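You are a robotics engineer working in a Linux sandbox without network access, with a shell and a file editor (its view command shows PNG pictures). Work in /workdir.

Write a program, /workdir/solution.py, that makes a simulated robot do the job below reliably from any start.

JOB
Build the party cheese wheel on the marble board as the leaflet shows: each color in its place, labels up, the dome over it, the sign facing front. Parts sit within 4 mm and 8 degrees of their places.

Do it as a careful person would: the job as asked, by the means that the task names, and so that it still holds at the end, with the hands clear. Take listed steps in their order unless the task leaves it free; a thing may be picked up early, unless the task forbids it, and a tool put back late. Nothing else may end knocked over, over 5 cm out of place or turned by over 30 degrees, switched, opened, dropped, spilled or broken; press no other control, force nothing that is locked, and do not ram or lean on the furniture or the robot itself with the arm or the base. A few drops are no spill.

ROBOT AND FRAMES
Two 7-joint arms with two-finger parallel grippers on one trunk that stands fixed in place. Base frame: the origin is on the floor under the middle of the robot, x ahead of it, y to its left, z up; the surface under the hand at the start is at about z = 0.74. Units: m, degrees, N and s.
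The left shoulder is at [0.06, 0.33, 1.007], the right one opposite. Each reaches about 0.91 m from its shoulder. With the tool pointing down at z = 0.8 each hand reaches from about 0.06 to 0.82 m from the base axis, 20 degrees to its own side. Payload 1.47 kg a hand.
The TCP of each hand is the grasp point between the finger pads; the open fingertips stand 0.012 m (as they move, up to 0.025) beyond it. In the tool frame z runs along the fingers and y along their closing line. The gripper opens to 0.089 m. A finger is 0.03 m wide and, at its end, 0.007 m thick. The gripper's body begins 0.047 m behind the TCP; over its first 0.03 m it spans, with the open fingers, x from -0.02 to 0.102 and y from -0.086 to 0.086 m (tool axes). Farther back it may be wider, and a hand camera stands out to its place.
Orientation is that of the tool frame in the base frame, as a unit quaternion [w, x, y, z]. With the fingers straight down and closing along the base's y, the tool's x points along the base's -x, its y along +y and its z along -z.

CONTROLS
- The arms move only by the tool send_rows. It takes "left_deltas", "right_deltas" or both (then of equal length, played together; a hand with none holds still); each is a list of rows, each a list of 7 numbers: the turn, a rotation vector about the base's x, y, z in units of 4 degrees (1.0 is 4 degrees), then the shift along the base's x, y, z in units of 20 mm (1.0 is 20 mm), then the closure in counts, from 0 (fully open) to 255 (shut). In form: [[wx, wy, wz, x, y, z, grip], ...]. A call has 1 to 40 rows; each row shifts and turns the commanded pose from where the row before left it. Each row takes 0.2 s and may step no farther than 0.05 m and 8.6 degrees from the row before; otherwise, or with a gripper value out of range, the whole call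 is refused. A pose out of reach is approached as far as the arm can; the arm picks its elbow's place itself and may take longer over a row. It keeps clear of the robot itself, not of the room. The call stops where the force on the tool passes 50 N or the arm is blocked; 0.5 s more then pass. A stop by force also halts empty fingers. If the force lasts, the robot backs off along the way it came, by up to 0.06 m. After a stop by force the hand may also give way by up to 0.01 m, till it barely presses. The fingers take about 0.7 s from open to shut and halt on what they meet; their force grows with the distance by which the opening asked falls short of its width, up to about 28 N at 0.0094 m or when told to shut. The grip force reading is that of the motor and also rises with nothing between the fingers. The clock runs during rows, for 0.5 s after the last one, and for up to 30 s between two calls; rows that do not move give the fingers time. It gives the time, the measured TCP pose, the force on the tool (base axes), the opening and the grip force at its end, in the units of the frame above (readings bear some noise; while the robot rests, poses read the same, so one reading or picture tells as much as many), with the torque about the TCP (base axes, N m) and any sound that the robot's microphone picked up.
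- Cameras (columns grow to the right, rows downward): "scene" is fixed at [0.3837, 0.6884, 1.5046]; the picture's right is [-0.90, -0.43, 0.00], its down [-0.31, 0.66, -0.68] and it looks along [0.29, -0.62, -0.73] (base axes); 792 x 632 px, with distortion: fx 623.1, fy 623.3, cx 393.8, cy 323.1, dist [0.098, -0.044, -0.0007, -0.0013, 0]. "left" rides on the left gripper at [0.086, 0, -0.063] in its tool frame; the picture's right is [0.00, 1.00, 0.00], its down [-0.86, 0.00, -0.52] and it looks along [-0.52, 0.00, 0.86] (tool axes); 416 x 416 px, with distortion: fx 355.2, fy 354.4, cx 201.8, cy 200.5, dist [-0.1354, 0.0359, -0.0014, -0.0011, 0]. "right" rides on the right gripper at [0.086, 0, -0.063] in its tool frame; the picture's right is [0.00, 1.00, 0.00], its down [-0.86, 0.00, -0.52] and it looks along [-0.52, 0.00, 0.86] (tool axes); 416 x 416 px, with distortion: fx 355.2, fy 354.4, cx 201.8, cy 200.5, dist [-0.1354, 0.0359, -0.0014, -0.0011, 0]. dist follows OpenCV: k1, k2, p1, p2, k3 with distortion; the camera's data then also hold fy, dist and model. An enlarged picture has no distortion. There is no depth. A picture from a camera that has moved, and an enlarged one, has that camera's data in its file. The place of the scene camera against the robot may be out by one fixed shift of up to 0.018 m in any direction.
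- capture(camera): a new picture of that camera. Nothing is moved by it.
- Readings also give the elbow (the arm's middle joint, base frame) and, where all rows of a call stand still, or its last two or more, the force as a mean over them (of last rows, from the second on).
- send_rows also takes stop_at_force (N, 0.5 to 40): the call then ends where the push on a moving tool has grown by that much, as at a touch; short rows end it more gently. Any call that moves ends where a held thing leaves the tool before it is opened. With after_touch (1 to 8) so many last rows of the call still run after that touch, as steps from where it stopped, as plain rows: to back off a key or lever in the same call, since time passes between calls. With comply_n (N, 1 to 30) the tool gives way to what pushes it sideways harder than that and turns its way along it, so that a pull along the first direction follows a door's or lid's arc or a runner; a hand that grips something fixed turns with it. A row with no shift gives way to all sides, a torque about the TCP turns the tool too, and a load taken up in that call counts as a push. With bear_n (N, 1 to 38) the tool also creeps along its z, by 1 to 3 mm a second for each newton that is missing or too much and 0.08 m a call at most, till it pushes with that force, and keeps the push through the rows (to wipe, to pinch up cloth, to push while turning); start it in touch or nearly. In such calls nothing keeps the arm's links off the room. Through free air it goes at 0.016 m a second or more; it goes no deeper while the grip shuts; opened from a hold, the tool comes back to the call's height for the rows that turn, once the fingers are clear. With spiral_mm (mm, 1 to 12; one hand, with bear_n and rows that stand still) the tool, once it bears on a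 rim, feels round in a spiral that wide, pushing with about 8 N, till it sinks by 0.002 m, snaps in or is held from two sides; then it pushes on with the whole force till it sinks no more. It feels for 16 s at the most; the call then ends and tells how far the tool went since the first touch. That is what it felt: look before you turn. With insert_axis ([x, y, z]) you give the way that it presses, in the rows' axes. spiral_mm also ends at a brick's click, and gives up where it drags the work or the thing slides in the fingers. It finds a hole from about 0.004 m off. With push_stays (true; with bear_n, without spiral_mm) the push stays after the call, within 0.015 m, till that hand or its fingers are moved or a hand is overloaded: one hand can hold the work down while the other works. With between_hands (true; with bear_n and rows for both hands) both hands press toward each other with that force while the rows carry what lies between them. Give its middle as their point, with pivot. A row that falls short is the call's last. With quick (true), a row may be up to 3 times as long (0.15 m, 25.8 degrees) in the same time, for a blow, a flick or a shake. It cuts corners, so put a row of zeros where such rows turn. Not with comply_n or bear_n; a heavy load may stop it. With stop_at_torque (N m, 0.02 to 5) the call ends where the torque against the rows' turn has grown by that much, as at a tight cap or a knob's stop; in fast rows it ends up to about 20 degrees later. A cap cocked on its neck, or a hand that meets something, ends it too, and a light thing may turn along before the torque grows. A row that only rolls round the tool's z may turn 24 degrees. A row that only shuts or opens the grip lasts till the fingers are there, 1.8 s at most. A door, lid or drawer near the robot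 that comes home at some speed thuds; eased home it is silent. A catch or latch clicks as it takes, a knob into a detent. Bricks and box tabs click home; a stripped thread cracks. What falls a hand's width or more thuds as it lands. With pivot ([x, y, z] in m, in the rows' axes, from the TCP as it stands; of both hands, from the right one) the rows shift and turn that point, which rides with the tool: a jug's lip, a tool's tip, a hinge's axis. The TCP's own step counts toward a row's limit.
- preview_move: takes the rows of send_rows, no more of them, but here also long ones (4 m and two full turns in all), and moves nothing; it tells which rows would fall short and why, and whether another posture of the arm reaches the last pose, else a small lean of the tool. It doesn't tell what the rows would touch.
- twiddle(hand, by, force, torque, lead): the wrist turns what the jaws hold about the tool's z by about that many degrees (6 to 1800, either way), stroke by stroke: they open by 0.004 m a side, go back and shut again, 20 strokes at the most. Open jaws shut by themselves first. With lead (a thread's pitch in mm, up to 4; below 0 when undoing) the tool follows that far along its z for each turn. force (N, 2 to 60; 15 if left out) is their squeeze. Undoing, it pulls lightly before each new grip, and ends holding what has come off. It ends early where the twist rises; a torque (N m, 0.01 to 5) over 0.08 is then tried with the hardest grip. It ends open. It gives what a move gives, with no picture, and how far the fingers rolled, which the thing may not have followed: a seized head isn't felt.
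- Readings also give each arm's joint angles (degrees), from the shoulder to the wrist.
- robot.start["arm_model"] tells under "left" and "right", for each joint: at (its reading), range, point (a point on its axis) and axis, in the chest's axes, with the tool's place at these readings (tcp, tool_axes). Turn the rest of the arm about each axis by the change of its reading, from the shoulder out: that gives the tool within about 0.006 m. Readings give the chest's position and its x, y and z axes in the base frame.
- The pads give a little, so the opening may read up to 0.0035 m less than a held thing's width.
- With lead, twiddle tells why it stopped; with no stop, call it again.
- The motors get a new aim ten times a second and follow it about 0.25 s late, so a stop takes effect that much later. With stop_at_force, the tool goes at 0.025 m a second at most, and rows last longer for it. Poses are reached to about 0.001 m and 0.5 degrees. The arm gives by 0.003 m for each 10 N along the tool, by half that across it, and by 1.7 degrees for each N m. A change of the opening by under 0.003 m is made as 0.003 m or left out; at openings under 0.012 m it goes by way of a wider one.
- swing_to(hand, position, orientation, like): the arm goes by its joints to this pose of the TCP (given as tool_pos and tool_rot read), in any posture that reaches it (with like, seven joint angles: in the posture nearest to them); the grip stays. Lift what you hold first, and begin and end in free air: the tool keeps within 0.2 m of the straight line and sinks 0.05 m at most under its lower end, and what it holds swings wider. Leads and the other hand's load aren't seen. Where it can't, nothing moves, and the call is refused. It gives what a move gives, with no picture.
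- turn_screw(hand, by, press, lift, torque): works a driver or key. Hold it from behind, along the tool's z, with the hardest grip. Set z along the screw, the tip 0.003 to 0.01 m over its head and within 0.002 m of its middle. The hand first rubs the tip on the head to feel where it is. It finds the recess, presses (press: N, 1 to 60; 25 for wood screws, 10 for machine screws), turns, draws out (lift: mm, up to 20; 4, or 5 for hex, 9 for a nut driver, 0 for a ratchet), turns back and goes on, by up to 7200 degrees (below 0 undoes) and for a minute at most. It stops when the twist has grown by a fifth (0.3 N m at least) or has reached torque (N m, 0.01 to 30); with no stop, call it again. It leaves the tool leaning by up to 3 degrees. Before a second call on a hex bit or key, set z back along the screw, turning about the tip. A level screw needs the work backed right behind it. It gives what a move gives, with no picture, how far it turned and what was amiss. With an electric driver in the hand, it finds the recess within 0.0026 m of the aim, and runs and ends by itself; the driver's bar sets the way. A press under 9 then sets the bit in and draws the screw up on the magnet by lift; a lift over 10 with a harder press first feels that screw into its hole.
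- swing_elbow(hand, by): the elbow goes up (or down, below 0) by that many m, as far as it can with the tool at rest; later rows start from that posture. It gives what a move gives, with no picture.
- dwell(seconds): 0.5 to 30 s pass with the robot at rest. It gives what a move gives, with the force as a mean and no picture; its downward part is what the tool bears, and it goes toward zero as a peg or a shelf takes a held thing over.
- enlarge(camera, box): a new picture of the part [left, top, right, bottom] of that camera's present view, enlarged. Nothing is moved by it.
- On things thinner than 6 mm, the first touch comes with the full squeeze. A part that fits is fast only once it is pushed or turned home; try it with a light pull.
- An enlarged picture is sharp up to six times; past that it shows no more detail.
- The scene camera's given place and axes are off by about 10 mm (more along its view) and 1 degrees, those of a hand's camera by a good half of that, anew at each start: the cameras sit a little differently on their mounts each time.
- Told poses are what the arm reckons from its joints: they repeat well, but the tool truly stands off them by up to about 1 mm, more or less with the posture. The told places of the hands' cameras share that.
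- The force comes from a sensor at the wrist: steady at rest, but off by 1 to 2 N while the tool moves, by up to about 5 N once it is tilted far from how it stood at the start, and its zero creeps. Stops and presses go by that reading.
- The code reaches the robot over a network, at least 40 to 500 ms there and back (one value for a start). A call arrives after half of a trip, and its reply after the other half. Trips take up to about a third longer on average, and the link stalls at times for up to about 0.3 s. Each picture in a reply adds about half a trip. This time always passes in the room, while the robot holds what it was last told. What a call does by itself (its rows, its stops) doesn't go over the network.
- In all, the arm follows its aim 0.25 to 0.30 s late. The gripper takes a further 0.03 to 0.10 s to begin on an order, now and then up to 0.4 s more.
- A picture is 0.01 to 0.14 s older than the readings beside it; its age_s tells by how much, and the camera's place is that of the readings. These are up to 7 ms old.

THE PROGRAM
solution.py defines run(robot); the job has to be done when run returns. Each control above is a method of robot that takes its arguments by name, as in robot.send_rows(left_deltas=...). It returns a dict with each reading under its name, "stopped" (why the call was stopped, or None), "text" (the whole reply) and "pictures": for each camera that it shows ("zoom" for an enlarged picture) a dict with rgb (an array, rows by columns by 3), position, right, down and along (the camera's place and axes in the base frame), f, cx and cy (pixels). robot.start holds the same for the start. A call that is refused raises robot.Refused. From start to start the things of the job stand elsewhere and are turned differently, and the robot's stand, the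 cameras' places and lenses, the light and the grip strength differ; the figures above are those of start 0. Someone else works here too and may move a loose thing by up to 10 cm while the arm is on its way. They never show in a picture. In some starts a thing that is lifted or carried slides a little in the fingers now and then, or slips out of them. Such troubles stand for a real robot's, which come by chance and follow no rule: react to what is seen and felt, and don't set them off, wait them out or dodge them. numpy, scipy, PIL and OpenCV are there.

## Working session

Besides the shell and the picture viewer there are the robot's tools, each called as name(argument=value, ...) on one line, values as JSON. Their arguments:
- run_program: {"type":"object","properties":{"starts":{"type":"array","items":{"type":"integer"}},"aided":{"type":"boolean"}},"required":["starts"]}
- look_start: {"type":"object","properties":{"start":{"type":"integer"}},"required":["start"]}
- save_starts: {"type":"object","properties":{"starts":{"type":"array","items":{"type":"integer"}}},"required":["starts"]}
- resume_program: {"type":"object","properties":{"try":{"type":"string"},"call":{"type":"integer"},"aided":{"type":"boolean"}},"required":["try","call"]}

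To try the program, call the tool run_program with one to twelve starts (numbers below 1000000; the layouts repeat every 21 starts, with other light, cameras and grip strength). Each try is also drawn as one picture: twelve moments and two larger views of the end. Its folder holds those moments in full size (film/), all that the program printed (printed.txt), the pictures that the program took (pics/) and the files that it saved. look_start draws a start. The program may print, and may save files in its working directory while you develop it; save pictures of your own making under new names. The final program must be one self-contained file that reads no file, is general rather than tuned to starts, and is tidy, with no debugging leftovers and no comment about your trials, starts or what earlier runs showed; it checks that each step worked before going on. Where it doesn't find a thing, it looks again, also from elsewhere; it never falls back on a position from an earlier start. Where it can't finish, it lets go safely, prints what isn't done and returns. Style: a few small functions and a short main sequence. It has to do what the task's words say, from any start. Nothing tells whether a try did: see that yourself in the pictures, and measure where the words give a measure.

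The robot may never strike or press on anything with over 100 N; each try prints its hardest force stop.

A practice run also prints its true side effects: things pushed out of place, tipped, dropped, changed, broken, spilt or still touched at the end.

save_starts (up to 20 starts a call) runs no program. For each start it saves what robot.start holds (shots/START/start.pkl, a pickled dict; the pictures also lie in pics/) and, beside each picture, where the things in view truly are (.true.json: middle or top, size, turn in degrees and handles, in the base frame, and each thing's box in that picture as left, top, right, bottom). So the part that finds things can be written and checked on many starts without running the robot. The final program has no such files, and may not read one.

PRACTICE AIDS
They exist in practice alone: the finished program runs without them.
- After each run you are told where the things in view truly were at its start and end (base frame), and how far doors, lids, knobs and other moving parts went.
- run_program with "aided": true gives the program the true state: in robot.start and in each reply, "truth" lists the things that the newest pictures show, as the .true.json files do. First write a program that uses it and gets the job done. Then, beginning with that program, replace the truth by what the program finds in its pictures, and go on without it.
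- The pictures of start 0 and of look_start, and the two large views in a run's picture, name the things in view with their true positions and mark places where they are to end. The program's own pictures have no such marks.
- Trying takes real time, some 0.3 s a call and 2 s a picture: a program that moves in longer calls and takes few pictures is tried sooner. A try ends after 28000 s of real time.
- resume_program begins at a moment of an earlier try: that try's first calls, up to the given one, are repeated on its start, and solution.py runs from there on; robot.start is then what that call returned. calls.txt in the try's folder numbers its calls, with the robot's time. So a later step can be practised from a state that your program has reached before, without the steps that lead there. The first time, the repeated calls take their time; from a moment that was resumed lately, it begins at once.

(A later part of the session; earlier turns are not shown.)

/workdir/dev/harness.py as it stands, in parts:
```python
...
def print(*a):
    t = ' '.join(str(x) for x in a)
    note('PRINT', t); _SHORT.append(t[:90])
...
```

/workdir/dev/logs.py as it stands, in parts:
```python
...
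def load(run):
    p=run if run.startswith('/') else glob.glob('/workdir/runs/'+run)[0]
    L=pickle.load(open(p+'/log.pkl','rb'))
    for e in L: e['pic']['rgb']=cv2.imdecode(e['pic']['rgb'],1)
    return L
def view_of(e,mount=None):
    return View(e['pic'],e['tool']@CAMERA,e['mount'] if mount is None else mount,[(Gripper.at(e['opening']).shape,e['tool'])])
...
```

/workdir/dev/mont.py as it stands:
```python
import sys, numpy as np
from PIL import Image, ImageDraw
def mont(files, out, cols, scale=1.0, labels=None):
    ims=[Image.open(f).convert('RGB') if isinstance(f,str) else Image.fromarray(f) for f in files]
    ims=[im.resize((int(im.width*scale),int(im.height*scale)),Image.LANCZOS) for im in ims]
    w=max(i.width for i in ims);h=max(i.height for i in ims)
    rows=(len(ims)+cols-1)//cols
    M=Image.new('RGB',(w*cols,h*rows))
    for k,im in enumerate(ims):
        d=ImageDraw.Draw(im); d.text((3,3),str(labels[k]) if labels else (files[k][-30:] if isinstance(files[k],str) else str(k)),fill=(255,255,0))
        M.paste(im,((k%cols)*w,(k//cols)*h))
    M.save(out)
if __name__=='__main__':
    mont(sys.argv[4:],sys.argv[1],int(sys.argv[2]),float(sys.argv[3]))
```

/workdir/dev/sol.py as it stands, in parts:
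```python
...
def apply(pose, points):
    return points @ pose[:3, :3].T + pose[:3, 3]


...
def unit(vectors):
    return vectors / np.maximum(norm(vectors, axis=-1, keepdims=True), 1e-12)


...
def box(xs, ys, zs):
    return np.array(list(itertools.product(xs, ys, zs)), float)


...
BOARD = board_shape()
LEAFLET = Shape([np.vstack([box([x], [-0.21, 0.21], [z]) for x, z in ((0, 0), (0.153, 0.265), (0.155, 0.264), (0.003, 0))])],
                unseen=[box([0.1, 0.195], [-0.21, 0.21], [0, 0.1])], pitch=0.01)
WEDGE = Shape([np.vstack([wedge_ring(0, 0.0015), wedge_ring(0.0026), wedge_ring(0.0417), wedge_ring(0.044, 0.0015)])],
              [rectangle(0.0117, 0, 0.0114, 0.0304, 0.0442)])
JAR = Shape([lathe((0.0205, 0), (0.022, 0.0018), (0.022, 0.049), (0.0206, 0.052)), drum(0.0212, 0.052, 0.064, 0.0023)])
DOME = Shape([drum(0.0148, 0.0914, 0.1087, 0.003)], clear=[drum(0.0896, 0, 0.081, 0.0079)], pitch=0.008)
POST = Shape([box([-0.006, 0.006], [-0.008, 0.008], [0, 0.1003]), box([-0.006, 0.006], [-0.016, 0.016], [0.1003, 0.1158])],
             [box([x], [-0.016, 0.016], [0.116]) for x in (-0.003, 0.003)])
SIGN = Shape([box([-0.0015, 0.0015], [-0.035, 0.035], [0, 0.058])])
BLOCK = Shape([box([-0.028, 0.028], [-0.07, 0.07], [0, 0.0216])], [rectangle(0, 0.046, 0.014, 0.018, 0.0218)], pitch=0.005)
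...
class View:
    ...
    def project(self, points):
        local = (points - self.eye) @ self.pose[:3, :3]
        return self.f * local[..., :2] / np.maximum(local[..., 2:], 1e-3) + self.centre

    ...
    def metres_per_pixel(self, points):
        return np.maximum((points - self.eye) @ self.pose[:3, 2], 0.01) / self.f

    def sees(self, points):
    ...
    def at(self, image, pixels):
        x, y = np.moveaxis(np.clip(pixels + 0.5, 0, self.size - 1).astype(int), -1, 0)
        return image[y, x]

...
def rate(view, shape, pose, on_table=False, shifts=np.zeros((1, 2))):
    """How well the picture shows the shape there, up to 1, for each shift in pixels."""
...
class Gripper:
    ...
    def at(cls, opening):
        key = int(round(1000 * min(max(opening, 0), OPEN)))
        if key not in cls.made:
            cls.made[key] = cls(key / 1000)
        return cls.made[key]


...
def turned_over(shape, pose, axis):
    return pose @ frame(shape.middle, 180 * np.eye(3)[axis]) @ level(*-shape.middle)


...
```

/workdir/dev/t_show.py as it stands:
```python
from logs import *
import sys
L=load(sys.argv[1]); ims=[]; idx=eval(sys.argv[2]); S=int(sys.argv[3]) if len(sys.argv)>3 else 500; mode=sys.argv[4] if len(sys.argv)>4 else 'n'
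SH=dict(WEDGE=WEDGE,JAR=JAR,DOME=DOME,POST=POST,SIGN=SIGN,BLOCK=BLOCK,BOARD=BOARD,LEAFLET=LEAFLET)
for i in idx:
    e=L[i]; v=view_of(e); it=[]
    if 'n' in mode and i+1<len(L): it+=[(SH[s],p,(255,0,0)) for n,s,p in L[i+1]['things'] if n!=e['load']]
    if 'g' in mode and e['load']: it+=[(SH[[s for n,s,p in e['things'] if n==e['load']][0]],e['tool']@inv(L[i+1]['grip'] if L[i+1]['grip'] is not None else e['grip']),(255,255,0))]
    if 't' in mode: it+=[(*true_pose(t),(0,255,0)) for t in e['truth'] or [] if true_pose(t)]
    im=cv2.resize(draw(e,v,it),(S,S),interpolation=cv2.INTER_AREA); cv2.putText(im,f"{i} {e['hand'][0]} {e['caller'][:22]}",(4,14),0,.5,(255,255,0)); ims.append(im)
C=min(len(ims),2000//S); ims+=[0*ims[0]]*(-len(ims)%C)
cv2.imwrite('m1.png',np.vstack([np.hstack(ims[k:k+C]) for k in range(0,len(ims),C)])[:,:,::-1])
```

```bash
cd /workdir; F='sighting\| label \|\] ink\|identified'; echo == 10; grep -v "$F" runs/022_start10/notes.txt | grep -B9 -A5 "stopped\|fell short" | cut -c1-260; echo == 18;  grep -v "$F" runs/022_start18/notes.txt | grep -B7 -A3 "stopped\|fell short\|did not take" | cut -c1-260; echo == 13; grep -v "$F" runs/022_start13/notes.txt | grep "plan\|PRINT\|INJECT\|inspect\|truth\|rumm" | cut -c1-220 | head -50
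```

```text
== 10
[c474 p108] in hand edam 0.913 0.9163 0.913 [-0.0, 0.0, 0.0] [0.0, 0.0, -0.0]
[c474 p108] base board 0.9265 <599.6 -44.2 740.1 yaw -0.0 tilt 0.0>
[c480 p108] lowered edam 0.1474 0 [0.3, -0.4, -0.1]
[c483 p109] locate edam 0.9612 <545.3 -44.5 759.6 yaw 180.0 tilt 0.9>
[c483 p109] plan smoked left 1 4.49 76 0.052 <550.2 294.6 785.3 yaw 136.2 lean 15/-0> <561.5 -6.0 760.0 yaw 135.0 tilt 0.0>
[c492 p110] locate smoked 0.962 <559.2 285.4 740.0 yaw -133.8 tilt 0.0>
[c495 p111] locate smoked 0.9674 <559.1 285.4 740.0 yaw -133.8 tilt 0.1>
[c499 p111] gripped smoked 0.0517 0.052
[c501 p112] in hand smoked 0.9151 0.9586 0.9586 [0.6823, 0.2097, -0.1546] [-0.0202, 0.1945, 0.2514]
[c503 p112] STOPPED swing_to stopped (left hand): the held thing left the tool; the commanded pose is now the measured one
[c503 p112] PRINT smoked: the arm was stopped on its way
[c523 p118] inspect smoked 4 0.9204 0.9183 <567.8 103.1 740.5 yaw 158.7 tilt 0.0> <567.8 103.1 740.5 yaw 158.7 tilt 0.2>
[c523 p118] plan smoked left 1 4.49 166 0.052 <572.5 115.2 785.8 yaw 68.7 lean 15/-0> <561.5 -6.0 760.0 yaw 135.0 tilt 0.0>
[c528 p119] locate smoked 0.9666 <567.9 103.2 740.4 yaw 158.8 tilt 0.1>
[c531 p120] locate smoked 0.9684 <567.7 103.3 740.1 yaw 158.8 tilt 0.1>
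[c533 p120] gripped smoked 0.0517 0.052
[c535 p121] in hand smoked 0.2729 0.9094 0.9094 [-3.1123, 0.1322, 1.5621] [0.1176, 3.4181, 0.1415]
[c536 p121] INJECT smoked 0 0.003036 <561.9 -5.8 820.2 yaw 135.2 tilt 0.1>
[c542 p121] PRINT smoked: the arm fell short
[c552 p122] in holder smoked 0.8936 <562.4 -4.2 759.0 yaw 135.7 tilt 0.3>
[c567 p126] inspect smoked 4 0.847 0.8527 <561.2 -5.2 760.6 yaw 135.4 tilt 0.2> <561.1 -5.3 760.8 yaw 135.4 tilt 0.1>
[c567 p126] plan wine right 1 7.527 494 0.052 <592.2 -202.7 794.6 yaw 82.6 lean 30/0> <599.7 9.8 760.0 yaw 90.0 tilt 0.0>
[c573 p127] locate wine 0.969 <591.0 -206.4 739.8 yaw -7.4 tilt 0.0>
[c576 p128] locate wine 0.9582 <591.0 -206.4 739.8 yaw -7.2 tilt 0.0>
[c580 p128]    truth wine che [0.591, -0.207, 0.762] 83 -> [0.591, -0.209, 0.762] 83 tilt 0
[c580 p128] gripped wine 0.0517 0.052
[c581 p128] STOPPED send_rows stopped in row 5 (right hand): the held thing left the tool; the commanded pose is now the measured one
[c581 p128] PRINT wine: the hand was stopped as it rose
[c604 p134] inspect wine 4 0.9111 0.913 <591.0 -206.3 740.7 yaw -6.0 tilt 0.1> <591.1 -206.4 740.8 yaw -6.1 tilt 0.2>
[c604 p134] plan wine right 1 7.533 518 0.052 <591.4 -201.9 795.3 yaw 84.0 lean 30/-0> <599.7 9.8 760.0 yaw 90.0 tilt 0.0>
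[c609 p135] locate wine 0.9626 <590.7 -206.1 740.4 yaw -5.9 tilt 0.1>
[c612 p136] locate wine 0.9438 <590.7 -206.0 740.3 yaw -5.7 tilt 0.1>
[c614 p136] gripped wine 0.0517 0.052
== 18
[c381 p86] locate edam 0.9621 <596.8 5.7 759.6 yaw 179.6 tilt 0.2>
[c381 p86] plan smoked left 1 4.549 168 0.052 <592.4 301.1 781.8 yaw -98.1 lean 0/0> <611.9 43.5 760.0 yaw 134.9 tilt 0.0>
[c390 p87] locate smoked 0.9522 <591.0 290.8 739.9 yaw 171.7 tilt 0.0>
[c393 p88] locate smoked 0.9442 <591.2 290.8 739.9 yaw 171.8 tilt 0.1>
[c397 p88] gripped smoked 0.0516 0.052
[c399 p89] in hand smoked 0.8823 0.9033 0.9033 [-0.4306, 0.3874, 0.3027] [-0.3834, -0.0326, -0.1192]
[c401 p89] INJECT smoked 0 0.003921 <612.2 44.2 819.8 yaw 135.3 tilt 0.1>
[c407 p89] PRINT smoked: the arm fell short
[c413 p90] in holder smoked 0.8817 <613.0 44.0 758.6 yaw 135.0 tilt 0.2>
[c427 p94] inspect smoked 4 0.8479 0.8627 <611.7 44.6 760.0 yaw 134.8 tilt 0.2> <611.7 44.2 760.4 yaw 134.8 tilt 0.9>
[c427 p94] plan wine right 1 7.574 446 0.052 <484.1 7.1 794.5 yaw 123.8 lean 30/-0> <650.1 59.3 760.0 yaw 89.9 tilt 0.0>
--
[c716 p159] inspect sign 3 0.9461 0.9543 <773.2 -177.7 741.6 yaw -160.4 tilt 89.9> <773.2 -177.7 741.4 yaw 19.8 tilt 88.6>
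[c726 p162] inspect sign 3 0.9522 0.9374 <718.6 -197.4 741.4 yaw 19.7 tilt 90.3> <718.7 -197.4 742.0 yaw 19.9 tilt 91.5>
[c726 p162] plan sign right 2 21.35 296 0.07 <735.6 -191.3 759.2 yaw -160.3 lean -0/-0> <405.5 -25.1 741.5 yaw 60.0 tilt 90.0>
[c731 p163] locate sign 0.9716 <718.6 -197.6 741.4 yaw 19.5 tilt 90.2>
[c734 p164] locate sign 0.9707 <719.0 -197.6 741.5 yaw 19.4 tilt 90.0>
[c738 p164]    truth wheel pr [0.746, -0.187, 0.741] -70 -> [0.747, -0.189, 0.741] -70 tilt 90
[c738 p164] gripped sign 0.0568 0.07
[c740 p164] PRINT sign: the grip did not take
[c754 p169] inspect sign 3 0.9682 0.9671 <774.8 -179.7 741.9 yaw 19.9 tilt 89.9> <720.3 -199.4 742.1 yaw 19.8 tilt 90.2>
[c764 p172] inspect sign 3 0.9619 0.9619 <720.2 -199.1 742.0 yaw 19.9 tilt 90.1> <774.8 -179.4 741.9 yaw 19.9 tilt 89.8>
[c764 p172] plan sign right 2 20.32 280 0.07 <742.5 -191.0 761.8 yaw -160.1 lean 15/0> <420.0 -29.0 741.5 yaw 90.0 tilt 90.0>
== 13
[c93 p32] plan swiss right 1 4.442 78 0.052 <635.1 -300.3 781.8 yaw 134.5 lean -0/-0> <638.0 -57.1 760.0 yaw 44.9 tilt 0.0>
[c110 p35] INJECT swiss 0 0.002092 <631.4 -198.6 799.6 yaw -59.3 tilt 0.3>
[c119 p36] PRINT swiss: it is not seen in the fingers
[c147 p43] inspect swiss 4 0.6157 0.8631 <641.4 -270.1 766.3 yaw -81.7 tilt 90.0> <640.7 -270.1 766.6 yaw -81.9 tilt 90.2>
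[c161 p47] inspect swiss 4 0.8496 0.8519 <640.4 -270.1 766.1 yaw -82.4 tilt 90.2> <640.4 -270.1 765.9 yaw -82.4 tilt 90.0>
[c161 p47] plan jar right 1 4 2 0.044 <723.5 -257.4 776.2 yaw 130.7 lean 15/-0> <560.0 140.0 740.0 yaw 60.0 tilt 0.0>
[c204 p56] inspect swiss 4 0.8722 0.8708 <640.5 -269.8 766.0 yaw -82.1 tilt 90.1> <640.5 -269.8 766.0 yaw -82.2 tilt 90.0>
[c204 p56] plan post right 1 4.174 2 0.032 <642.4 -377.2 862.1 yaw 176.3 lean 15/-0> <400.0 -400.0 740.0 yaw 60.0 tilt 0.0>
[c245 p65] inspect swiss 4 0.8402 0.8428 <640.6 -270.0 766.0 yaw -82.3 tilt 90.1> <640.6 -270.0 766.0 yaw -82.3 tilt 89.9>
[c245 p65] plan edam right 1 4 4 0.052 <526.5 -358.1 774.8 yaw 95.2 lean 15/-0> <540.0 -360.0 740.0 yaw -0.0 tilt 0.0>
[c287 p74] inspect swiss 4 0.8665 0.8685 <640.6 -269.9 766.5 yaw -82.3 tilt 90.1> <640.6 -269.9 766.6 yaw -82.3 tilt 90.2>
[c287 p74] plan edam right 1 4 4 0.052 <541.7 -364.1 775.0 yaw -90.4 lean 15/-0> <540.0 -360.0 740.0 yaw -0.0 tilt 0.0>
[c327 p83] inspect swiss 4 0.8577 0.8565 <640.7 -270.0 766.2 yaw -82.2 tilt 90.1> <640.7 -270.0 766.2 yaw -82.2 tilt 90.0>
[c327 p83] plan edam right 1 4 4 0.052 <541.9 -365.2 775.0 yaw -90.1 lean 15/-0> <540.0 -360.0 740.0 yaw -0.0 tilt 0.0>
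[c368 p92] inspect swiss 4 0.839 0.8404 <640.2 -270.0 766.4 yaw -82.1 tilt 90.1> <640.2 -270.0 766.5 yaw -82.2 tilt 90.1>
[c368 p92] plan edam right 1 4 4 0.052 <540.2 -364.6 774.9 yaw -89.8 lean 15/0> <540.0 -360.0 740.0 yaw -0.0 tilt 0.0>
[c408 p101] inspect swiss 4 0.8309 0.8299 <640.6 -270.1 766.8 yaw -82.2 tilt 90.1> <640.6 -270.1 766.8 yaw -82.2 tilt 90.2>
[c408 p101] plan edam right 1 4 4 0.052 <541.6 -363.9 774.9 yaw -90.7 lean 15/0> <540.0 -360.0 740.0 yaw -0.0 tilt 0.0>
[c448 p110] inspect swiss 4 0.8725 0.8722 <640.4 -269.9 766.5 yaw -82.2 tilt 90.1> <640.3 -269.9 766.4 yaw -82.2 tilt 90.1>
[c448 p110] plan edam right 1 4 4 0.052 <541.2 -364.2 774.9 yaw -89.9 lean 15/0> <540.0 -360.0 740.0 yaw -0.0 tilt 0.0>
[c492 p119] inspect swiss 4 0.8645 0.8638 <640.5 -270.2 766.2 yaw -82.5 tilt 90.1> <640.5 -270.2 766.2 yaw -82.5 tilt 90.1>
[c492 p119] plan edam right 1 4 4 0.052 <541.0 -364.3 774.9 yaw -90.3 lean 15/0> <540.0 -360.0 740.0 yaw -0.0 tilt 0.0>
[c530 p128] inspect swiss 4 0.8745 0.8735 <640.6 -269.9 766.4 yaw -82.2 tilt 90.2> <640.6 -269.9 766.5 yaw -82.1 tilt 90.2>
[c530 p128] plan edam right 1 4 4 0.052 <541.2 -364.0 774.9 yaw -90.3 lean 15/0> <540.0 -360.0 740.0 yaw -0.0 tilt 0.0>
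[c572 p137] inspect swiss 4 0.8581 0.8587 <640.8 -270.0 766.4 yaw -82.4 tilt 90.2> <640.8 -270.0 766.4 yaw -82.4 tilt 90.2>
[c572 p137] plan edam right 1 4 4 0.052 <541.8 -355.8 774.9 yaw 90.1 lean 15/-0> <540.0 -360.0 740.0 yaw -0.0 tilt 0.0>
[c617 p146] inspect swiss 4 0.8703 0.8687 <640.6 -270.0 766.3 yaw -82.1 tilt 90.2> <640.6 -270.0 766.3 yaw -82.1 tilt 90.1>
[c617 p146] plan edam right 1 4 4 0.052 <541.2 -355.9 774.9 yaw 90.3 lean 15/0> <540.0 -360.0 740.0 yaw -0.0 tilt 0.0>
[c660 p155] inspect swiss 4 0.8537 0.8486 <640.4 -270.0 766.6 yaw -82.0 tilt 90.2> <640.3 -270.0 766.6 yaw -82.0 tilt 90.3>
[c660 p155] plan edam right 1 4 4 0.052 <540.3 -355.4 774.9 yaw 89.8 lean 15/0> <540.0 -360.0 740.0 yaw -0.0 tilt 0.0>
[c702 p164] inspect swiss 4 0.8619 0.8617 <640.6 -269.8 766.4 yaw -82.1 tilt 90.1> <640.7 -269.8 766.4 yaw -82.1 tilt 90.0>
[c702 p164] plan edam right 1 4 4 0.052 <541.3 -355.6 774.9 yaw 89.9 lean 15/0> <540.0 -360.0 740.0 yaw -0.0 tilt 0.0>
[c740 p173] inspect swiss 4 0.8414 0.8403 <640.6 -269.9 766.3 yaw -82.4 tilt 90.1> <640.6 -269.9 766.4 yaw -82.4 tilt 90.2>
[c740 p173] plan edam right 1 4 4 0.052 <541.2 -355.3 774.9 yaw 90.4 lean 15/0> <540.0 -360.0 740.0 yaw -0.0 tilt 0.0>
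[c782 p182] inspect swiss 4 0.8593 0.86 <640.7 -269.9 766.3 yaw -82.5 tilt 90.1> <640.6 -269.9 766.3 yaw -82.5 tilt 90.1>
[c782 p182] plan edam right 1 4 4 0.052 <540.4 -355.6 774.9 yaw 89.9 lean 15/0> <540.0 -360.0 740.0 yaw -0.0 tilt 0.0>
[c823 p191] inspect swiss 4 0.8569 0.8546 <640.7 -269.9 766.3 yaw -82.5 tilt 90.1> <640.7 -269.9 766.4 yaw -82.5 tilt 90.1>
[c823 p191] plan edam right 1 4 4 0.052 <540.9 -355.7 774.9 yaw 89.9 lean 15/0> <540.0 -360.0 740.0 yaw -0.0 tilt 0.0>
[c861 p200] inspect swiss 4 0.8694 0.8637 <640.4 -269.9 766.4 yaw -82.0 tilt 90.1> <640.4 -269.9 766.3 yaw -82.0 tilt 90.0>
[c861 p200] plan edam right 1 4 4 0.052 <539.5 -358.4 774.8 yaw 90.5 lean 15/0> <540.0 -360.0 740.0 yaw -0.0 tilt 0.0>
[c885 p205] PRINT Stopped: the swiss could not be placed.
[c888 p205] PRINT Not in place: swiss, pepper, cheddar, sage, brie, edam, smoked, wine, jar, dome, post, sign
```

```bash
cd /workdir; F='sighting\| label \|\] ink'; for s in 0 3; do echo == $s; grep -v "$F" runs/022_start$s/notes.txt | awk '/INJECT dome/{f=1} f' | cut -c1-220 | head -24; done; echo == 7;  grep -v "$F\|identified" runs/022_start7/notes.txt | grep -B4 -A4 "looks diff" | cut -c1-220
```

```text
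== 0
[c577 p130] INJECT dome 0 0.008828 <758.9 167.6 845.8 yaw 1.6 tilt 0.3>
[c579 p130] SOUND heard: thud
[c586 p131] in hand dome -0.0223 0.2901 0.06892 [1.5394, -0.5332, -0.4501] [0.4311, 0.7624, 0.3533]
[c586 p131] PRINT dome: it is not seen in the fingers
[c592 p132] in holder dome 0.3733 <659.6 18.1 758.3 yaw -0.2 tilt 0.4>
[c596 p134] identified [0.7346, 0.1359, 0.77] 0.1103 0.1529 JAR <779.7 197.1 740.0 yaw 2.6 tilt 0.0>
[c597 p135] identified [0.7173, 0.1791, 0.77] 0.09283 0.185 BLOCK <749.4 136.3 740.0 yaw 89.8 tilt 0.0>
[c598 p136] identified [0.7134, 0.2148, 0.77] 0.06155 0.3226 WEDGE <723.5 205.2 758.7 yaw -21.0 tilt 90.0>
[c614 p142] rummage DOME 5 1973 40 0.2296 <652.7 -7.5 878.4 yaw 19.8 lean 8/36>
[c618 p144] identified [0.7335, 0.1662, 0.77] 0.1696 0.1633 POST <735.2 166.7 748.0 yaw -122.9 tilt 85.4>
[c632 p147] identified [0.7599, 0.1592, 0.77] 0.1559 0.5705 DOME <761.5 155.4 740.0 yaw 6.1 tilt 0.0>
[c647 p151] identified [0.749, 0.1675, 0.77] 0.1184 0.5837 DOME <756.7 141.2 739.9 yaw -7.8 tilt 0.0>
[c648 p152] identified [0.7968, 0.1639, 0.77] 0.08949 0.5743 DOME <756.6 141.3 739.9 yaw -8.9 tilt 0.0>
[c649 p153] identified [0.7033, 0.1426, 0.77] 0.0897 0.4102 WEDGE <707.3 136.7 758.7 yaw -2.5 tilt 90.0>
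[c650 p154] identified [0.8294, 0.1509, 0.77] 0.04833 0.4061 WEDGE <796.3 162.4 765.9 yaw -148.6 tilt 90.0>
[c651 p155] identified [0.882, 0.1514, 0.77] 0.02465 0.5048 WEDGE <858.4 140.0 765.9 yaw 179.1 tilt 90.0>
[c652 p156] identified [0.8998, 0.1533, 0.77] 0.02053 0.509 WEDGE <858.1 139.5 765.9 yaw 179.6 tilt 90.0>
[c666 p161] rummage DOME 4 1980 40 0.3263 <887.3 31.7 861.2 yaw -9.5 lean 61/-1>
[c686 p166] identified [0.937, -0.2439, 0.77] 0.08123 0.5138 BLOCK <926.5 -242.1 740.0 yaw -88.0 tilt 0.0>
[c694 p168] PRINT Stopped: the dome was not found.
[c696 p168] PRINT Not in place: dome, post, sign
[c696 p168] calls 696 pictures 169 cpu 175
== 3
[c583 p130] INJECT dome 0 0.009781 <649.4 170.3 844.6 yaw 0.1 tilt 0.3>
[c592 p131] in hand dome -0.01974 0.2183 0.1019 [0.1112, 1.6834, 6.3317] [-1.1042, 0.9754, -0.8683]
[c592 p131] PRINT dome: it is not seen in the fingers
[c598 p132] in holder dome 0.2525 <596.2 -7.1 762.2 yaw -0.0 tilt 1.4>
[c618 p139] rummage DOME 5 1972 40 0.2116 <606.6 17.2 885.5 yaw 48.5 lean 27/18>
[c638 p144] identified [0.6662, 0.1788, 0.77] 0.1999 0.6479 DOME <655.5 186.3 740.0 yaw -0.8 tilt 0.0>
[c651 p148] inspect dome 4 0.2163 0.3489 <655.4 183.6 740.1 yaw 0.5 tilt 0.0> <654.1 180.4 744.7 yaw -1.2 tilt 3.6>
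[c680 p156] rummage DOME 5 1981 40 0.2149 <850.4 49.5 856.2 yaw 0.0 lean 60/13>
[c704 p162] identified [0.8718, -0.2133, 0.77] 0.05977 0.3096 WEDGE <859.8 -183.5 758.7 yaw 89.6 tilt 90.0>
[c705 p163] identified [0.8951, -0.2156, 0.77] 0.05609 0.2704 WEDGE <852.1 -183.8 758.7 yaw 93.5 tilt 90.0>
[c710 p164] PRINT Stopped: the dome was not found.
[c712 p164] PRINT Not in place: dome, post, sign
[c712 p164] calls 712 pictures 165 cpu 168
== 7
[c147 p41]    truth pepper c [0.654, 0.006, 0.784] 90 -> [0.654, 0.006, 0.782] 90 tilt 0
[c149 p42] locate pepper 0.8549 <652.9 5.6 760.3 yaw 0.2 tilt 0.2>
[c149 p42] plan cheddar left 1 4.741 50 0.052 <428.7 383.8 785.4 yaw 113.5 lean 15/0> <637.2 -33.4 760.0 yaw -45.1 tilt 0.0>
[c156 p43] locate cheddar 0.931 <434.0 372.2 740.3 yaw -156.3 tilt 0.0>
[c156 p43] PRINT cheddar: it looks different from near by
[c156 p43] plan cheddar left 1 5.195 24 0.052 <430.1 275.2 781.9 yaw -174.6 lean 0/0> <637.2 -33.4 760.0 yaw -45.1 tilt 0.0>
[c162 p44] locate cheddar 0.9686 <421.7 274.4 740.4 yaw 95.0 tilt 0.0>
[c165 p45] locate cheddar 0.9355 <421.7 274.4 740.6 yaw 95.1 tilt 0.1>
[c167 p45] gripped cheddar 0.0515 0.052
```

```bash
cd /workdir/dev; python3 t_show.py '022_start3' "[134,135,136,137,138,139,145,146]" 500 x; python3 - <<'EOF'
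from logs import *
for r in ('022_start3','022_start0'):
    L=load(r)
    for i in range(131,150): print(i,L[i]['caller'],L[i]['radius'],[ (t['centre'],t['tilt']) for t in L[i]['truth'] if 'dome' in t['name']])
EOF
```

```text
131 measure_load<put<carry 0.1397954316752405 [([0.654, 0.181, 0.806], 7)]
132 look_in_holder<look_for<advance 0.1247954316752405 [([0.654, 0.181, 0.806], 7)]
133 overlook<scan<look_for 0.0 [([0.654, 0.181, 0.806], 7)]
134 overlook<rummage<look_for 0.0 [([0.654, 0.181, 0.806], 7)]
135 rummage<look_for<advance 0.18479543167524048 [([0.654, 0.181, 0.806], 7)]
136 look_round<rummage<look_for 0.18479543167524048 [([0.654, 0.181, 0.806], 7)]
137 look_round<rummage<look_for 0.18479543167524048 [([0.654, 0.181, 0.806], 7)]
138 look_round<rummage<look_for 0.18479543167524048 [([0.654, 0.181, 0.806], 7)]
139 look_round<rummage<look_for 0.18479543167524048 [([0.654, 0.181, 0.806], 7)]
140 overlook<scan<look_for 0.0 [([0.654, 0.181, 0.806], 7)]
141 overlook<scan<look_for 0.0 [([0.654, 0.181, 0.806], 7)]
142 overlook<scan<look_for 0.0 [([0.654, 0.181, 0.806], 7)]
143 overlook<scan<look_for 0.0 [([0.654, 0.181, 0.806], 7)]
144 scan<look_for<advance 0.1297954316752405 [([0.654, 0.181, 0.806], 7)]
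145 look_round<inspect<look_for 0.1247954316752405 [([0.654, 0.181, 0.806], 7)]
146 look_round<inspect<look_for 0.1247954316752405 [([0.654, 0.181, 0.806], 7)]
147 look_round<inspect<look_for 0.1247954316752405 [([0.654, 0.181, 0.806], 7)]
148 look_round<inspect<look_for 0.1247954316752405 [([0.654, 0.181, 0.806], 7)]
149 overlook<scan<look_for 0.0 [([0.654, 0.181, 0.806], 7)]
131 measure_load<put<carry 0.1397954316752405 [([0.754, 0.151, 0.806], 8)]
132 look_in_holder<look_for<advance 0.1247954316752405 [([0.754, 0.151, 0.806], 8)]
133 overlook<scan<look_for 0.0 [([0.754, 0.151, 0.806], 8)]
134 scan<look_for<advance 0.1297954316752405 [([0.754, 0.151, 0.806], 8)]
135 scan<look_for<advance 0.1297954316752405 [([0.754, 0.151, 0.806], 8)]
136 scan<look_for<advance 0.09 [([0.754, 0.151, 0.806], 8)]
137 overlook<rummage<look_for 0.0 [([0.754, 0.151, 0.806], 8)]
138 rummage<look_for<advance 0.18479543167524048 [([0.754, 0.151, 0.806], 8)]
139 look_round<rummage<look_for 0.18479543167524048 [([0.754, 0.151, 0.806], 8)]
140 look_round<rummage<look_for 0.18479543167524048 [([0.754, 0.151, 0.806], 8)]
141 look_round<rummage<look_for 0.18479543167524048 [([0.754, 0.151, 0.806], 8)]
142 look_round<rummage<look_for 0.18479543167524048 [([0.754, 0.151, 0.806], 8)]
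143 overlook<scan<look_for 0.0 [([0.754, 0.151, 0.806], 8)]
144 scan<look_for<advance 0.1297954316752405 [([0.754, 0.151, 0.806], 8)]
145 overlook<scan<look_for 0.0 [([0.754, 0.151, 0.806], 8)]
146 overlook<scan<look_for 0.0 [([0.754, 0.151, 0.806], 8)]
147 scan<look_for<advance 0.1297954316752405 [([0.754, 0.151, 0.806], 8)]
148 overlook<scan<look_for 0.0 [([0.754, 0.151, 0.806], 8)]
149 overlook<scan<look_for 0.0 [([0.754, 0.151, 0.806], 8)]
```

View /workdir/dev/m1.png

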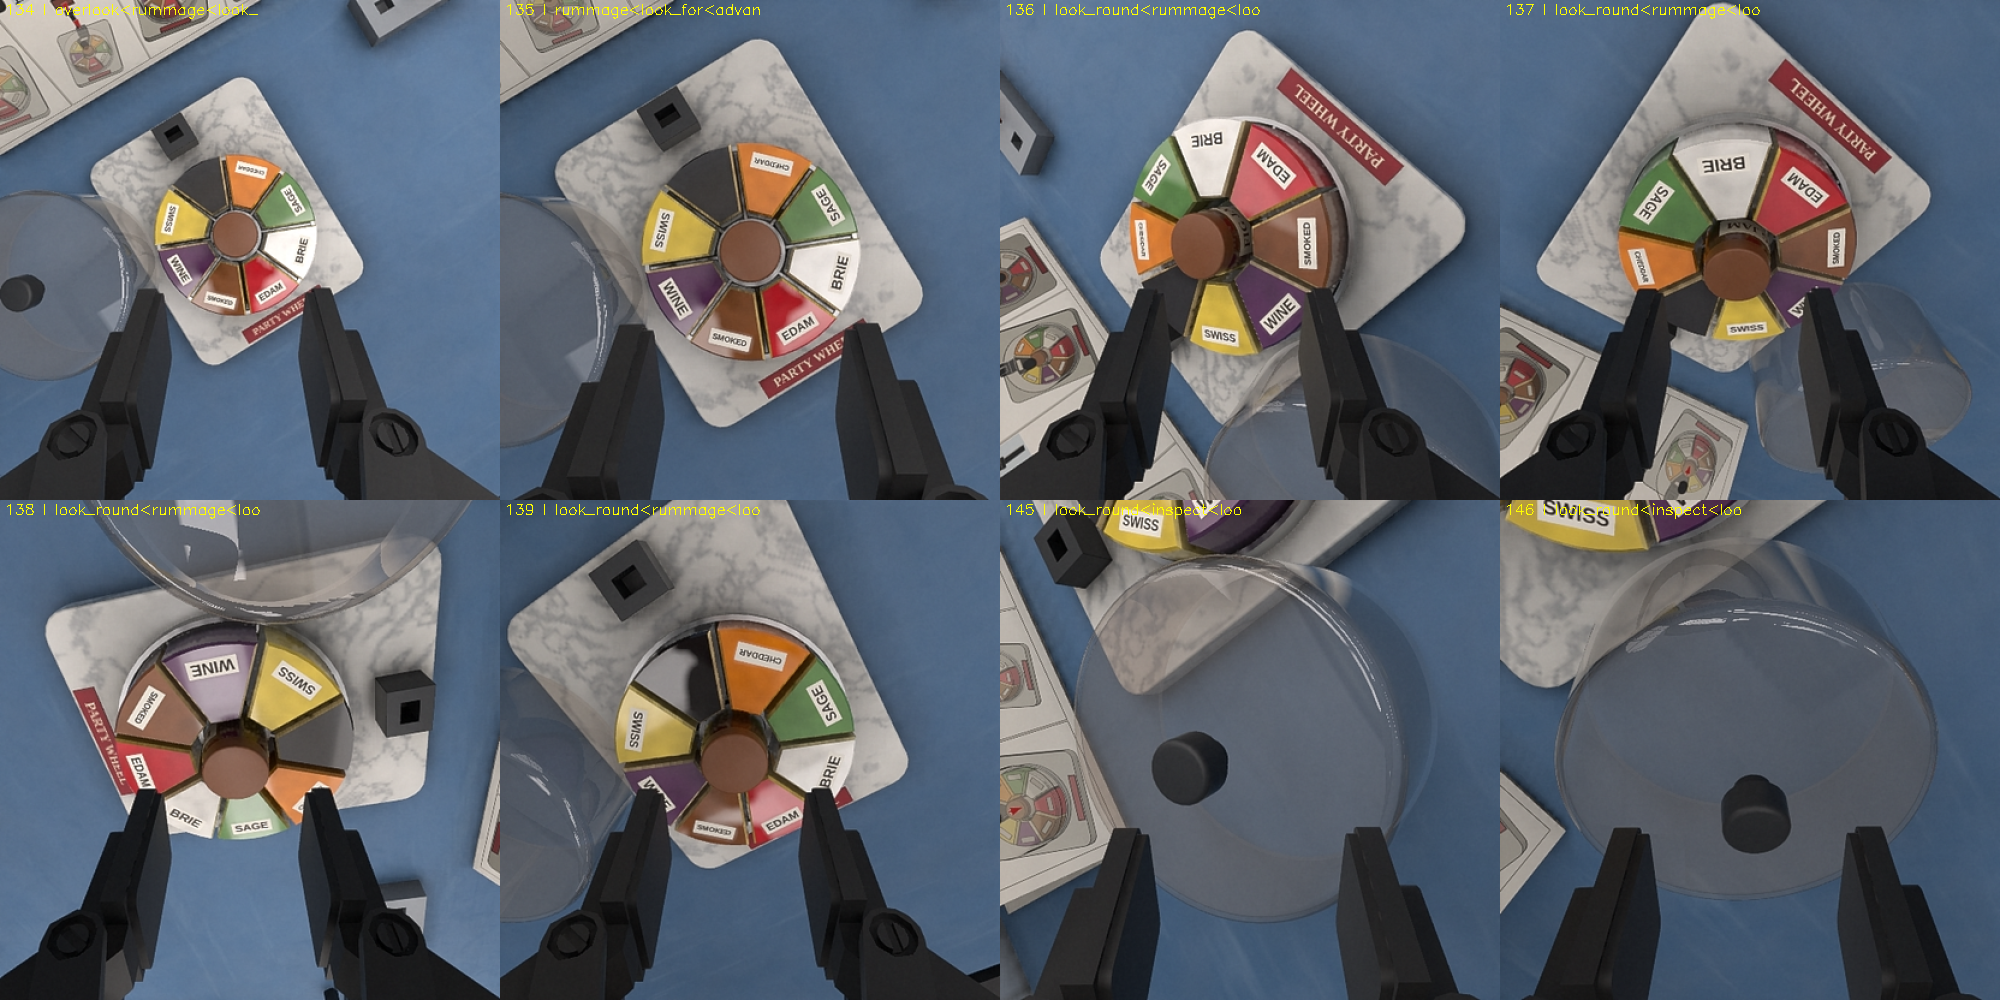

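```bash
cd /workdir; grep -v 'sighting\|identified' runs/022_start3/notes.txt | awk '/INJECT pepper/{f=1} f' | cut -c1-200 | head -36; echo; cat runs/01[6-9]*/notes.txt runs/02[12]*/notes.txt | grep "\] label" | tr -d '[],' | awk '$5>90 && ($4>0.25||$4<-0.25){printf "%.2f %.0f\n",$6/$7,$7}' | sort -n | awk '{a[NR]=$0} END{print NR; for(i=1;i<=NR;i++) {split(a[i],b," "); if(b[1]>0.55) printf "%s | ",a[i]}; print ""}'; echo; cat runs/01[6-9]*/notes.txt runs/02[12]*/notes.txt | grep "\] label" | tr -d '[],' | awk '$5>90 && ($4>0.25||$4<-0.25){printf "%.0f %.2f\n",$7,$6/$7}' | sort -n | head -40 | tr '\n' '|'
```

```text
[c143 p40] INJECT pepper 0 0.007445 <538.2 -52.5 798.9 yaw -14.4 tilt 0.2>
[c151 p41] in hand pepper 0.0984 0.281 0.2754 [6.2653, 0.1313, 5.9777] [-0.9757, 15.969, -1.0205]
[c151 p41] PRINT pepper: it is not seen in the fingers
[c161 p42] in holder pepper 0.3187 <651.2 12.5 760.1 yaw 0.4 tilt 2.2>
[c165 p44] label 0.8868 105 [202.2481, 226.4016]
[c184 p48] inspect pepper 4 0.8921 0.8937 <503.4 -158.0 784.5 yaw 138.9 lean -0/0> <503.4 -157.9 784.6 yaw 138.9 lean -0/0>
[c184 p48] label -0.8484 105 [155.4665, 162.3416]
[c184 p48] label -0.8608 105 [187.1967, 279.8222]
[c184 p48] label 0.8591 105 [350.426, 359.7809]
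[c184 p48] label -0.8611 105 [131.9176, 328.5769]
[c184 p48] plan pepper right 1 4.413 74 0.052 <494.9 -167.8 785.8 yaw -131.1 lean 15/-0> <653.4 4.8 760.0 yaw -0.1 tilt 0.0>
[c189 p49] locate pepper 0.7588 <503.7 -157.9 740.2 yaw -40.6 tilt 0.1>
[c189 p49] label 0.9614 105 [62.1402, 248.6368]
[c192 p50] locate pepper 0.7928 <503.3 -158.3 739.9 yaw -40.7 tilt 0.0>
[c196 p50]    truth pepper c [0.504, -0.156, 0.763] -131 -> [0.504, -0.158, 0.762] -131 tilt 180
[c196 p50] gripped pepper 0.0516 0.052
[c198 p51] in hand pepper 0.5942 0.7233 0.7233 [0.8639, 0.4497, 0.1264] [-0.2114, 0.1927, -0.2705]
[c202 p52] in hand pepper 0.1742 0.7013 0.7013 [1.638, -0.1451, 3.2548] [0.5055, -3.0378, -0.6847]
[c202 p52] base board 0.948 <600.0 4.4 739.9 yaw -0.0 tilt 0.0>
[c209 p52] lowered pepper -0.7035 0 [-0.4, -0.3, 0.2]
[c212 p53] locate pepper 0.6978 <655.0 4.7 758.3 yaw 0.2 tilt 1.0>
[c212 p53] plan cheddar left 1 4.796 54 0.052 <519.8 421.6 785.3 yaw 130.0 lean 15/0> <638.1 -33.8 760.0 yaw -45.0 tilt 0.0>
[c220 p54] locate cheddar 0.9468 <528.2 410.5 740.1 yaw -140.3 tilt 0.0>
[c220 p54] label 0.9541 105 [228.199, 556.7184]
[c223 p55] locate cheddar 0.9584 <528.2 410.8 740.1 yaw -140.3 tilt 0.0>
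[c225 p55] gripped cheddar 0.0516 0.052
[c227 p56] in hand cheddar 0.9237 0.9319 0.9237 [0.0, 0.0, -0.0] [0.0, 0.0, -0.0]
[c234 p57] in hand cheddar 0.8859 0.9078 0.9078 [0.0565, 0.2936, 0.0035] [0.1533, -0.1452, 0.1229]
[c234 p57] base board 0.9594 <600.0 4.9 740.1 yaw -0.3 tilt 0.0>
[c238 p57] lowered cheddar -0.136 0 [-0.1, -0.2, 0.3]
[c241 p58] locate cheddar 0.9138 <638.1 -33.9 759.9 yaw -45.3 tilt 0.7>
[c241 p58] plan sage right 1 5.078 66 0.052 <739.9 -155.9 785.2 yaw 123.7 lean 15/-0> <599.7 -49.1 760.0 yaw -90.3 tilt 0.0>
[c251 p59] locate sage 0.9277 <746.6 -166.9 739.9 yaw -146.2 tilt 0.0>
[c251 p59] label 0.9609 105 [194.0453, 650.5886]
[c254 p60] locate sage 0.942 <746.7 -166.7 739.9 yaw -146.4 tilt 0.1>
[c256 p60] gripped sage 0.0516 0.052

717
0.56 224 | 0.56 233 | 0.56 349 | 0.56 358 | 0.56 385 | 0.56 389 | 0.56 394 | 0.56 476 | 0.56 525 | 0.56 626 | 0.56 630 | 0.56 632 | 0.56 637 | 0.56 654 | 0.57 271 | 0.57 334 | 0.57 516 | 0.57 524 | 0.57 560 | 0.57 585 | 0.57 642 | 0.57 650 | 0.57 653 | 0.57 657 | 0.57 681 | 0.58 383 | 0.58 516 | 0.58 604 | 0.58 611 | 0.58 634 | 0.58 646 | 0.58 649 | 0.58 651 | 0.58 663 | 0.58 664 | 0.58 752 | 0.59 367 | 0.59 480 | 0.59 567 | 0.59 570 | 0.59 586 | 0.59 588 | 0.59 600 | 0.59 682 | 0.59 734 | 0.59 752 | 0.60 242 | 0.60 263 | 0.60 279 | 0.60 349 | 0.60 370 | 0.60 537 | 0.60 554 | 0.60 593 | 0.60 603 | 0.60 604 | 0.60 612 | 0.60 621 | 0.60 624 | 0.60 627 | 0.60 652 | 0.61 299 | 0.61 321 | 0.61 356 | 0.61 549 | 0.61 560 | 0.61 571 | 0.61 579 | 0.61 595 | 0.61 600 | 0.61 610 | 0.61 611 | 0.61 648 | 0.61 660 | 0.61 674 | 0.61 721 | 0.61 737 | 0.62 337 | 0.62 454 | 0.62 547 | 0.62 555 | 0.62 594 | 0.62 607 | 0.62 638 | 0.62 641 | 0.62 653 | 0.63 556 | 0.63 557 | 0.63 564 | 0.63 569 | 0.63 570 | 0.63 572 | 0.63 660 | 0.64 458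 | 0.64 554 | 0.64 566 | 0.64 621 | 0.64 642 | 0.64 697 | 0.64 742 | 0.65 277 | 0.65 319 | 0.65 325 | 0.65 356 | 0.65 559 | 0.65 575 | 0.65 599 | 0.65 616 | 0.65 662 | 0.65 669 | 0.65 702 | 0.66 296 | 0.66 318 | 0.66 556 | 0.66 570 | 0.66 607 | 0.66 636 | 0.66 666 | 0.66 691 | 0.67 280 | 0.67 352 | 0.67 538 | 0.67 584 | 0.67 613 | 0.67 614 | 0.67 705 | 0.68 553 | 0.68 575 | 0.68 582 | 0.68 646 | 0.68 653 | 0.69 359 | 0.69 543 | 0.69 591 | 0.69 645 | 0.69 690 | 0.70 331 | 0.70 615 | 0.70 618 | 0.71 263 | 0.71 569 | 0.71 638 | 0.71 738 | 0.71 742 | 0.72 281 | 0.72 650 | 0.72 764 | 0.73 223 | 0.73 228 | 0.73 252 | 0.73 764 | 0.74 647 | 0.74 739 | 0.75 357 | 0.76 379 | 0.78 294 | 0.78 303 | 0.78 304 | 0.79 321 | 0.80 299 | 0.80 301 | 0.81 287 | 0.82 234 | 0.83 172 | 0.83 202 | 0.83 213 | 0.83 235 | 0.84 158 | 0.84 165 | 0.84 169 | 0.84 276 | 0.84 312 | 0.84 368 | 0.85 191 | 0.85 204 | 0.85 210 | 0.85 213 | 0.85 219 | 0.85 224 | 0.86 181 | 0.86 196 | 0.86 214 | 0.86 218 | 0.87 102 | 0.87 193 | 0.87 223 | 0.87 234 | 0.87 281 | 0.88 221 | 0.88 241 | 0.88 250 | 0.88 301 | 0.89 101 | 0.89 226 | 0.89 232 | 0.89 95 | 0.90 238 | 0.90 252 | 0.90 289 | 0.90 289 | 0.90 290 | 0.91 258 | 0.91 271 | 0.91 272 | 0.91 276 | 0.91 294 | 0.91 296 | 0.92 169 | 0.92 174 | 0.92 182 | 0.92 185 | 0.92 198 | 0.92 199 | 0.93 171 | 0.93 172 | 0.93 178 | 0.93 181 | 0.93 183 | 0.93 184 | 0.93 184 | 0.93 185 | 0.93 186 | 0.93 194 | 0.93 199 | 0.93 200 | 0.93 202 | 0.93 212 | 0.94 250 | 0.96 162 | 0.97 360 | 

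95 0.89|101 0.89|102 0.87|158 0.84|162 0.96|165 0.84|169 0.84|169 0.92|171 0.93|172 0.83|172 0.93|174 0.92|178 0.93|181 0.86|181 0.93|182 0.92|183 0.93|184 0.93|184 0.93|185 0.92|185 0.93|186 0.93|191 0.85|193 0.87|194 0.93|196 0.86|198 0.92|199 0.92|199 0.93|200 0.93|202 0.83|202 0.93|204 0.85|210 0.85|212 0.93|213 0.83|213 0.85|214 0.86|218 0.86|219 0.85|
```

```bash
cd /workdir/dev; cat > t_lab.py <<'EOF'
from logs import *
import sol; sol.QUIET=True
SH=dict(WEDGE=WEDGE,JAR=JAR,DOME=DOME,POST=POST,SIGN=SIGN,BLOCK=BLOCK,BOARD=BOARD,LEAFLET=LEAFLET)
G=box(np.linspace(0.0075,0.016,18),np.linspace(-0.014,0.014,57),[0.044])
out=[]
for p in sorted(glob.glob('/workdir/runs/01[6-9]*')+glob.glob('/workdir/runs/02[0-2]*')):
    try: L=load(p)
    except Exception: continue
    for i,e in enumerate(L[:-1]):
        c=e['caller']
        if e['target'] is None or not (c.startswith('look_round<inspect') or c.startswith('locate<pick') or c.startswith('scan')): continue
        j=i+1
        while c.startswith('look_round') and j<len(L)-1 and L[j]['caller']==c and np.allclose(L[j]['target'],e['target']): j+=1
        T=[(n,SH[s],q) for n,s,q in L[j]['things'] if n!='keepout']
        W=[t for t in T if t[1] is WEDGE and norm(apply(t[2],WEDGE.middle)-e['target'])<0.015]
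        if not W: continue
        n,_,q=W[0]; v=view_of(e); v.screens+=[(s,r) for m,s,r in T if r is not q]
        sight=unit(v.eye-apply(q,WEDGE.middle))@q[:3,2]
        if sight<0: q=turned_over(WEDGE,q,0)
        pts=apply(q,G)
        if abs(sight)<0.25 or v.sees(pts).mean()<0.86: continue
        if rate(v,WEDGE,q)[0]<0.5: continue
        patch=v.at(v.rgb,v.project(pts)).reshape(18,57,3)
        out.append(dict(run=p[14:],i=i,name=n,sight=sight,patch=patch,mean=v.rgb.mean(),c=c[:6],lying=abs(q[2,2])<.9,mpp=v.metres_per_pixel(pts).mean()))
pickle.dump(out,open('labs.pkl','wb')); print(len(out))
EOF
python3 t_lab.py; cat > t_lab2.py <<'EOF'
import pickle,numpy as np,cv2
D=pickle.load(open('labs.pkl','rb'))
def ink(d):
    g=d['patch'].min(2).astype(np.float32)
    return cv2.morphologyEx(g,cv2.MORPH_BLACKHAT,np.ones((1,9))).mean()/d['mean']
D.sort(key=ink)
v=np.array([ink(d) for d in D]); print(np.histogram(v,bins=[0,.01,.02,.03,.04,.05,.06,.08,.1,.15,.2,1]))
ims=[]
for d in D[:192]:
    im=cv2.resize(d['patch'].astype(np.uint8),(160,60)); im=np.vstack([im,np.zeros((20,160,3),np.uint8)]); cv2.putText(im,f"{ink(d):.3f} {d['name'][:5]} {d['sight']:.1f} {d['c'][:3]}",(0,74),0,.42,(255,255,0)); ims.append(im)
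cv2.imwrite('m1.png',np.vstack([np.hstack(ims[k:k+12]) for k in range(0,192,12)])[...,::-1])
EOF
python3 t_lab2.py
```

```text
790
(array([ 69,   5,   0,   4,   2,   7,   8,  19,  69, 121, 486]), array([0.  , 0.01, 0.02, 0.03, 0.04, 0.05, 0.06, 0.08, 0.1 , 0.15, 0.2 ,
       1.  ]))
```

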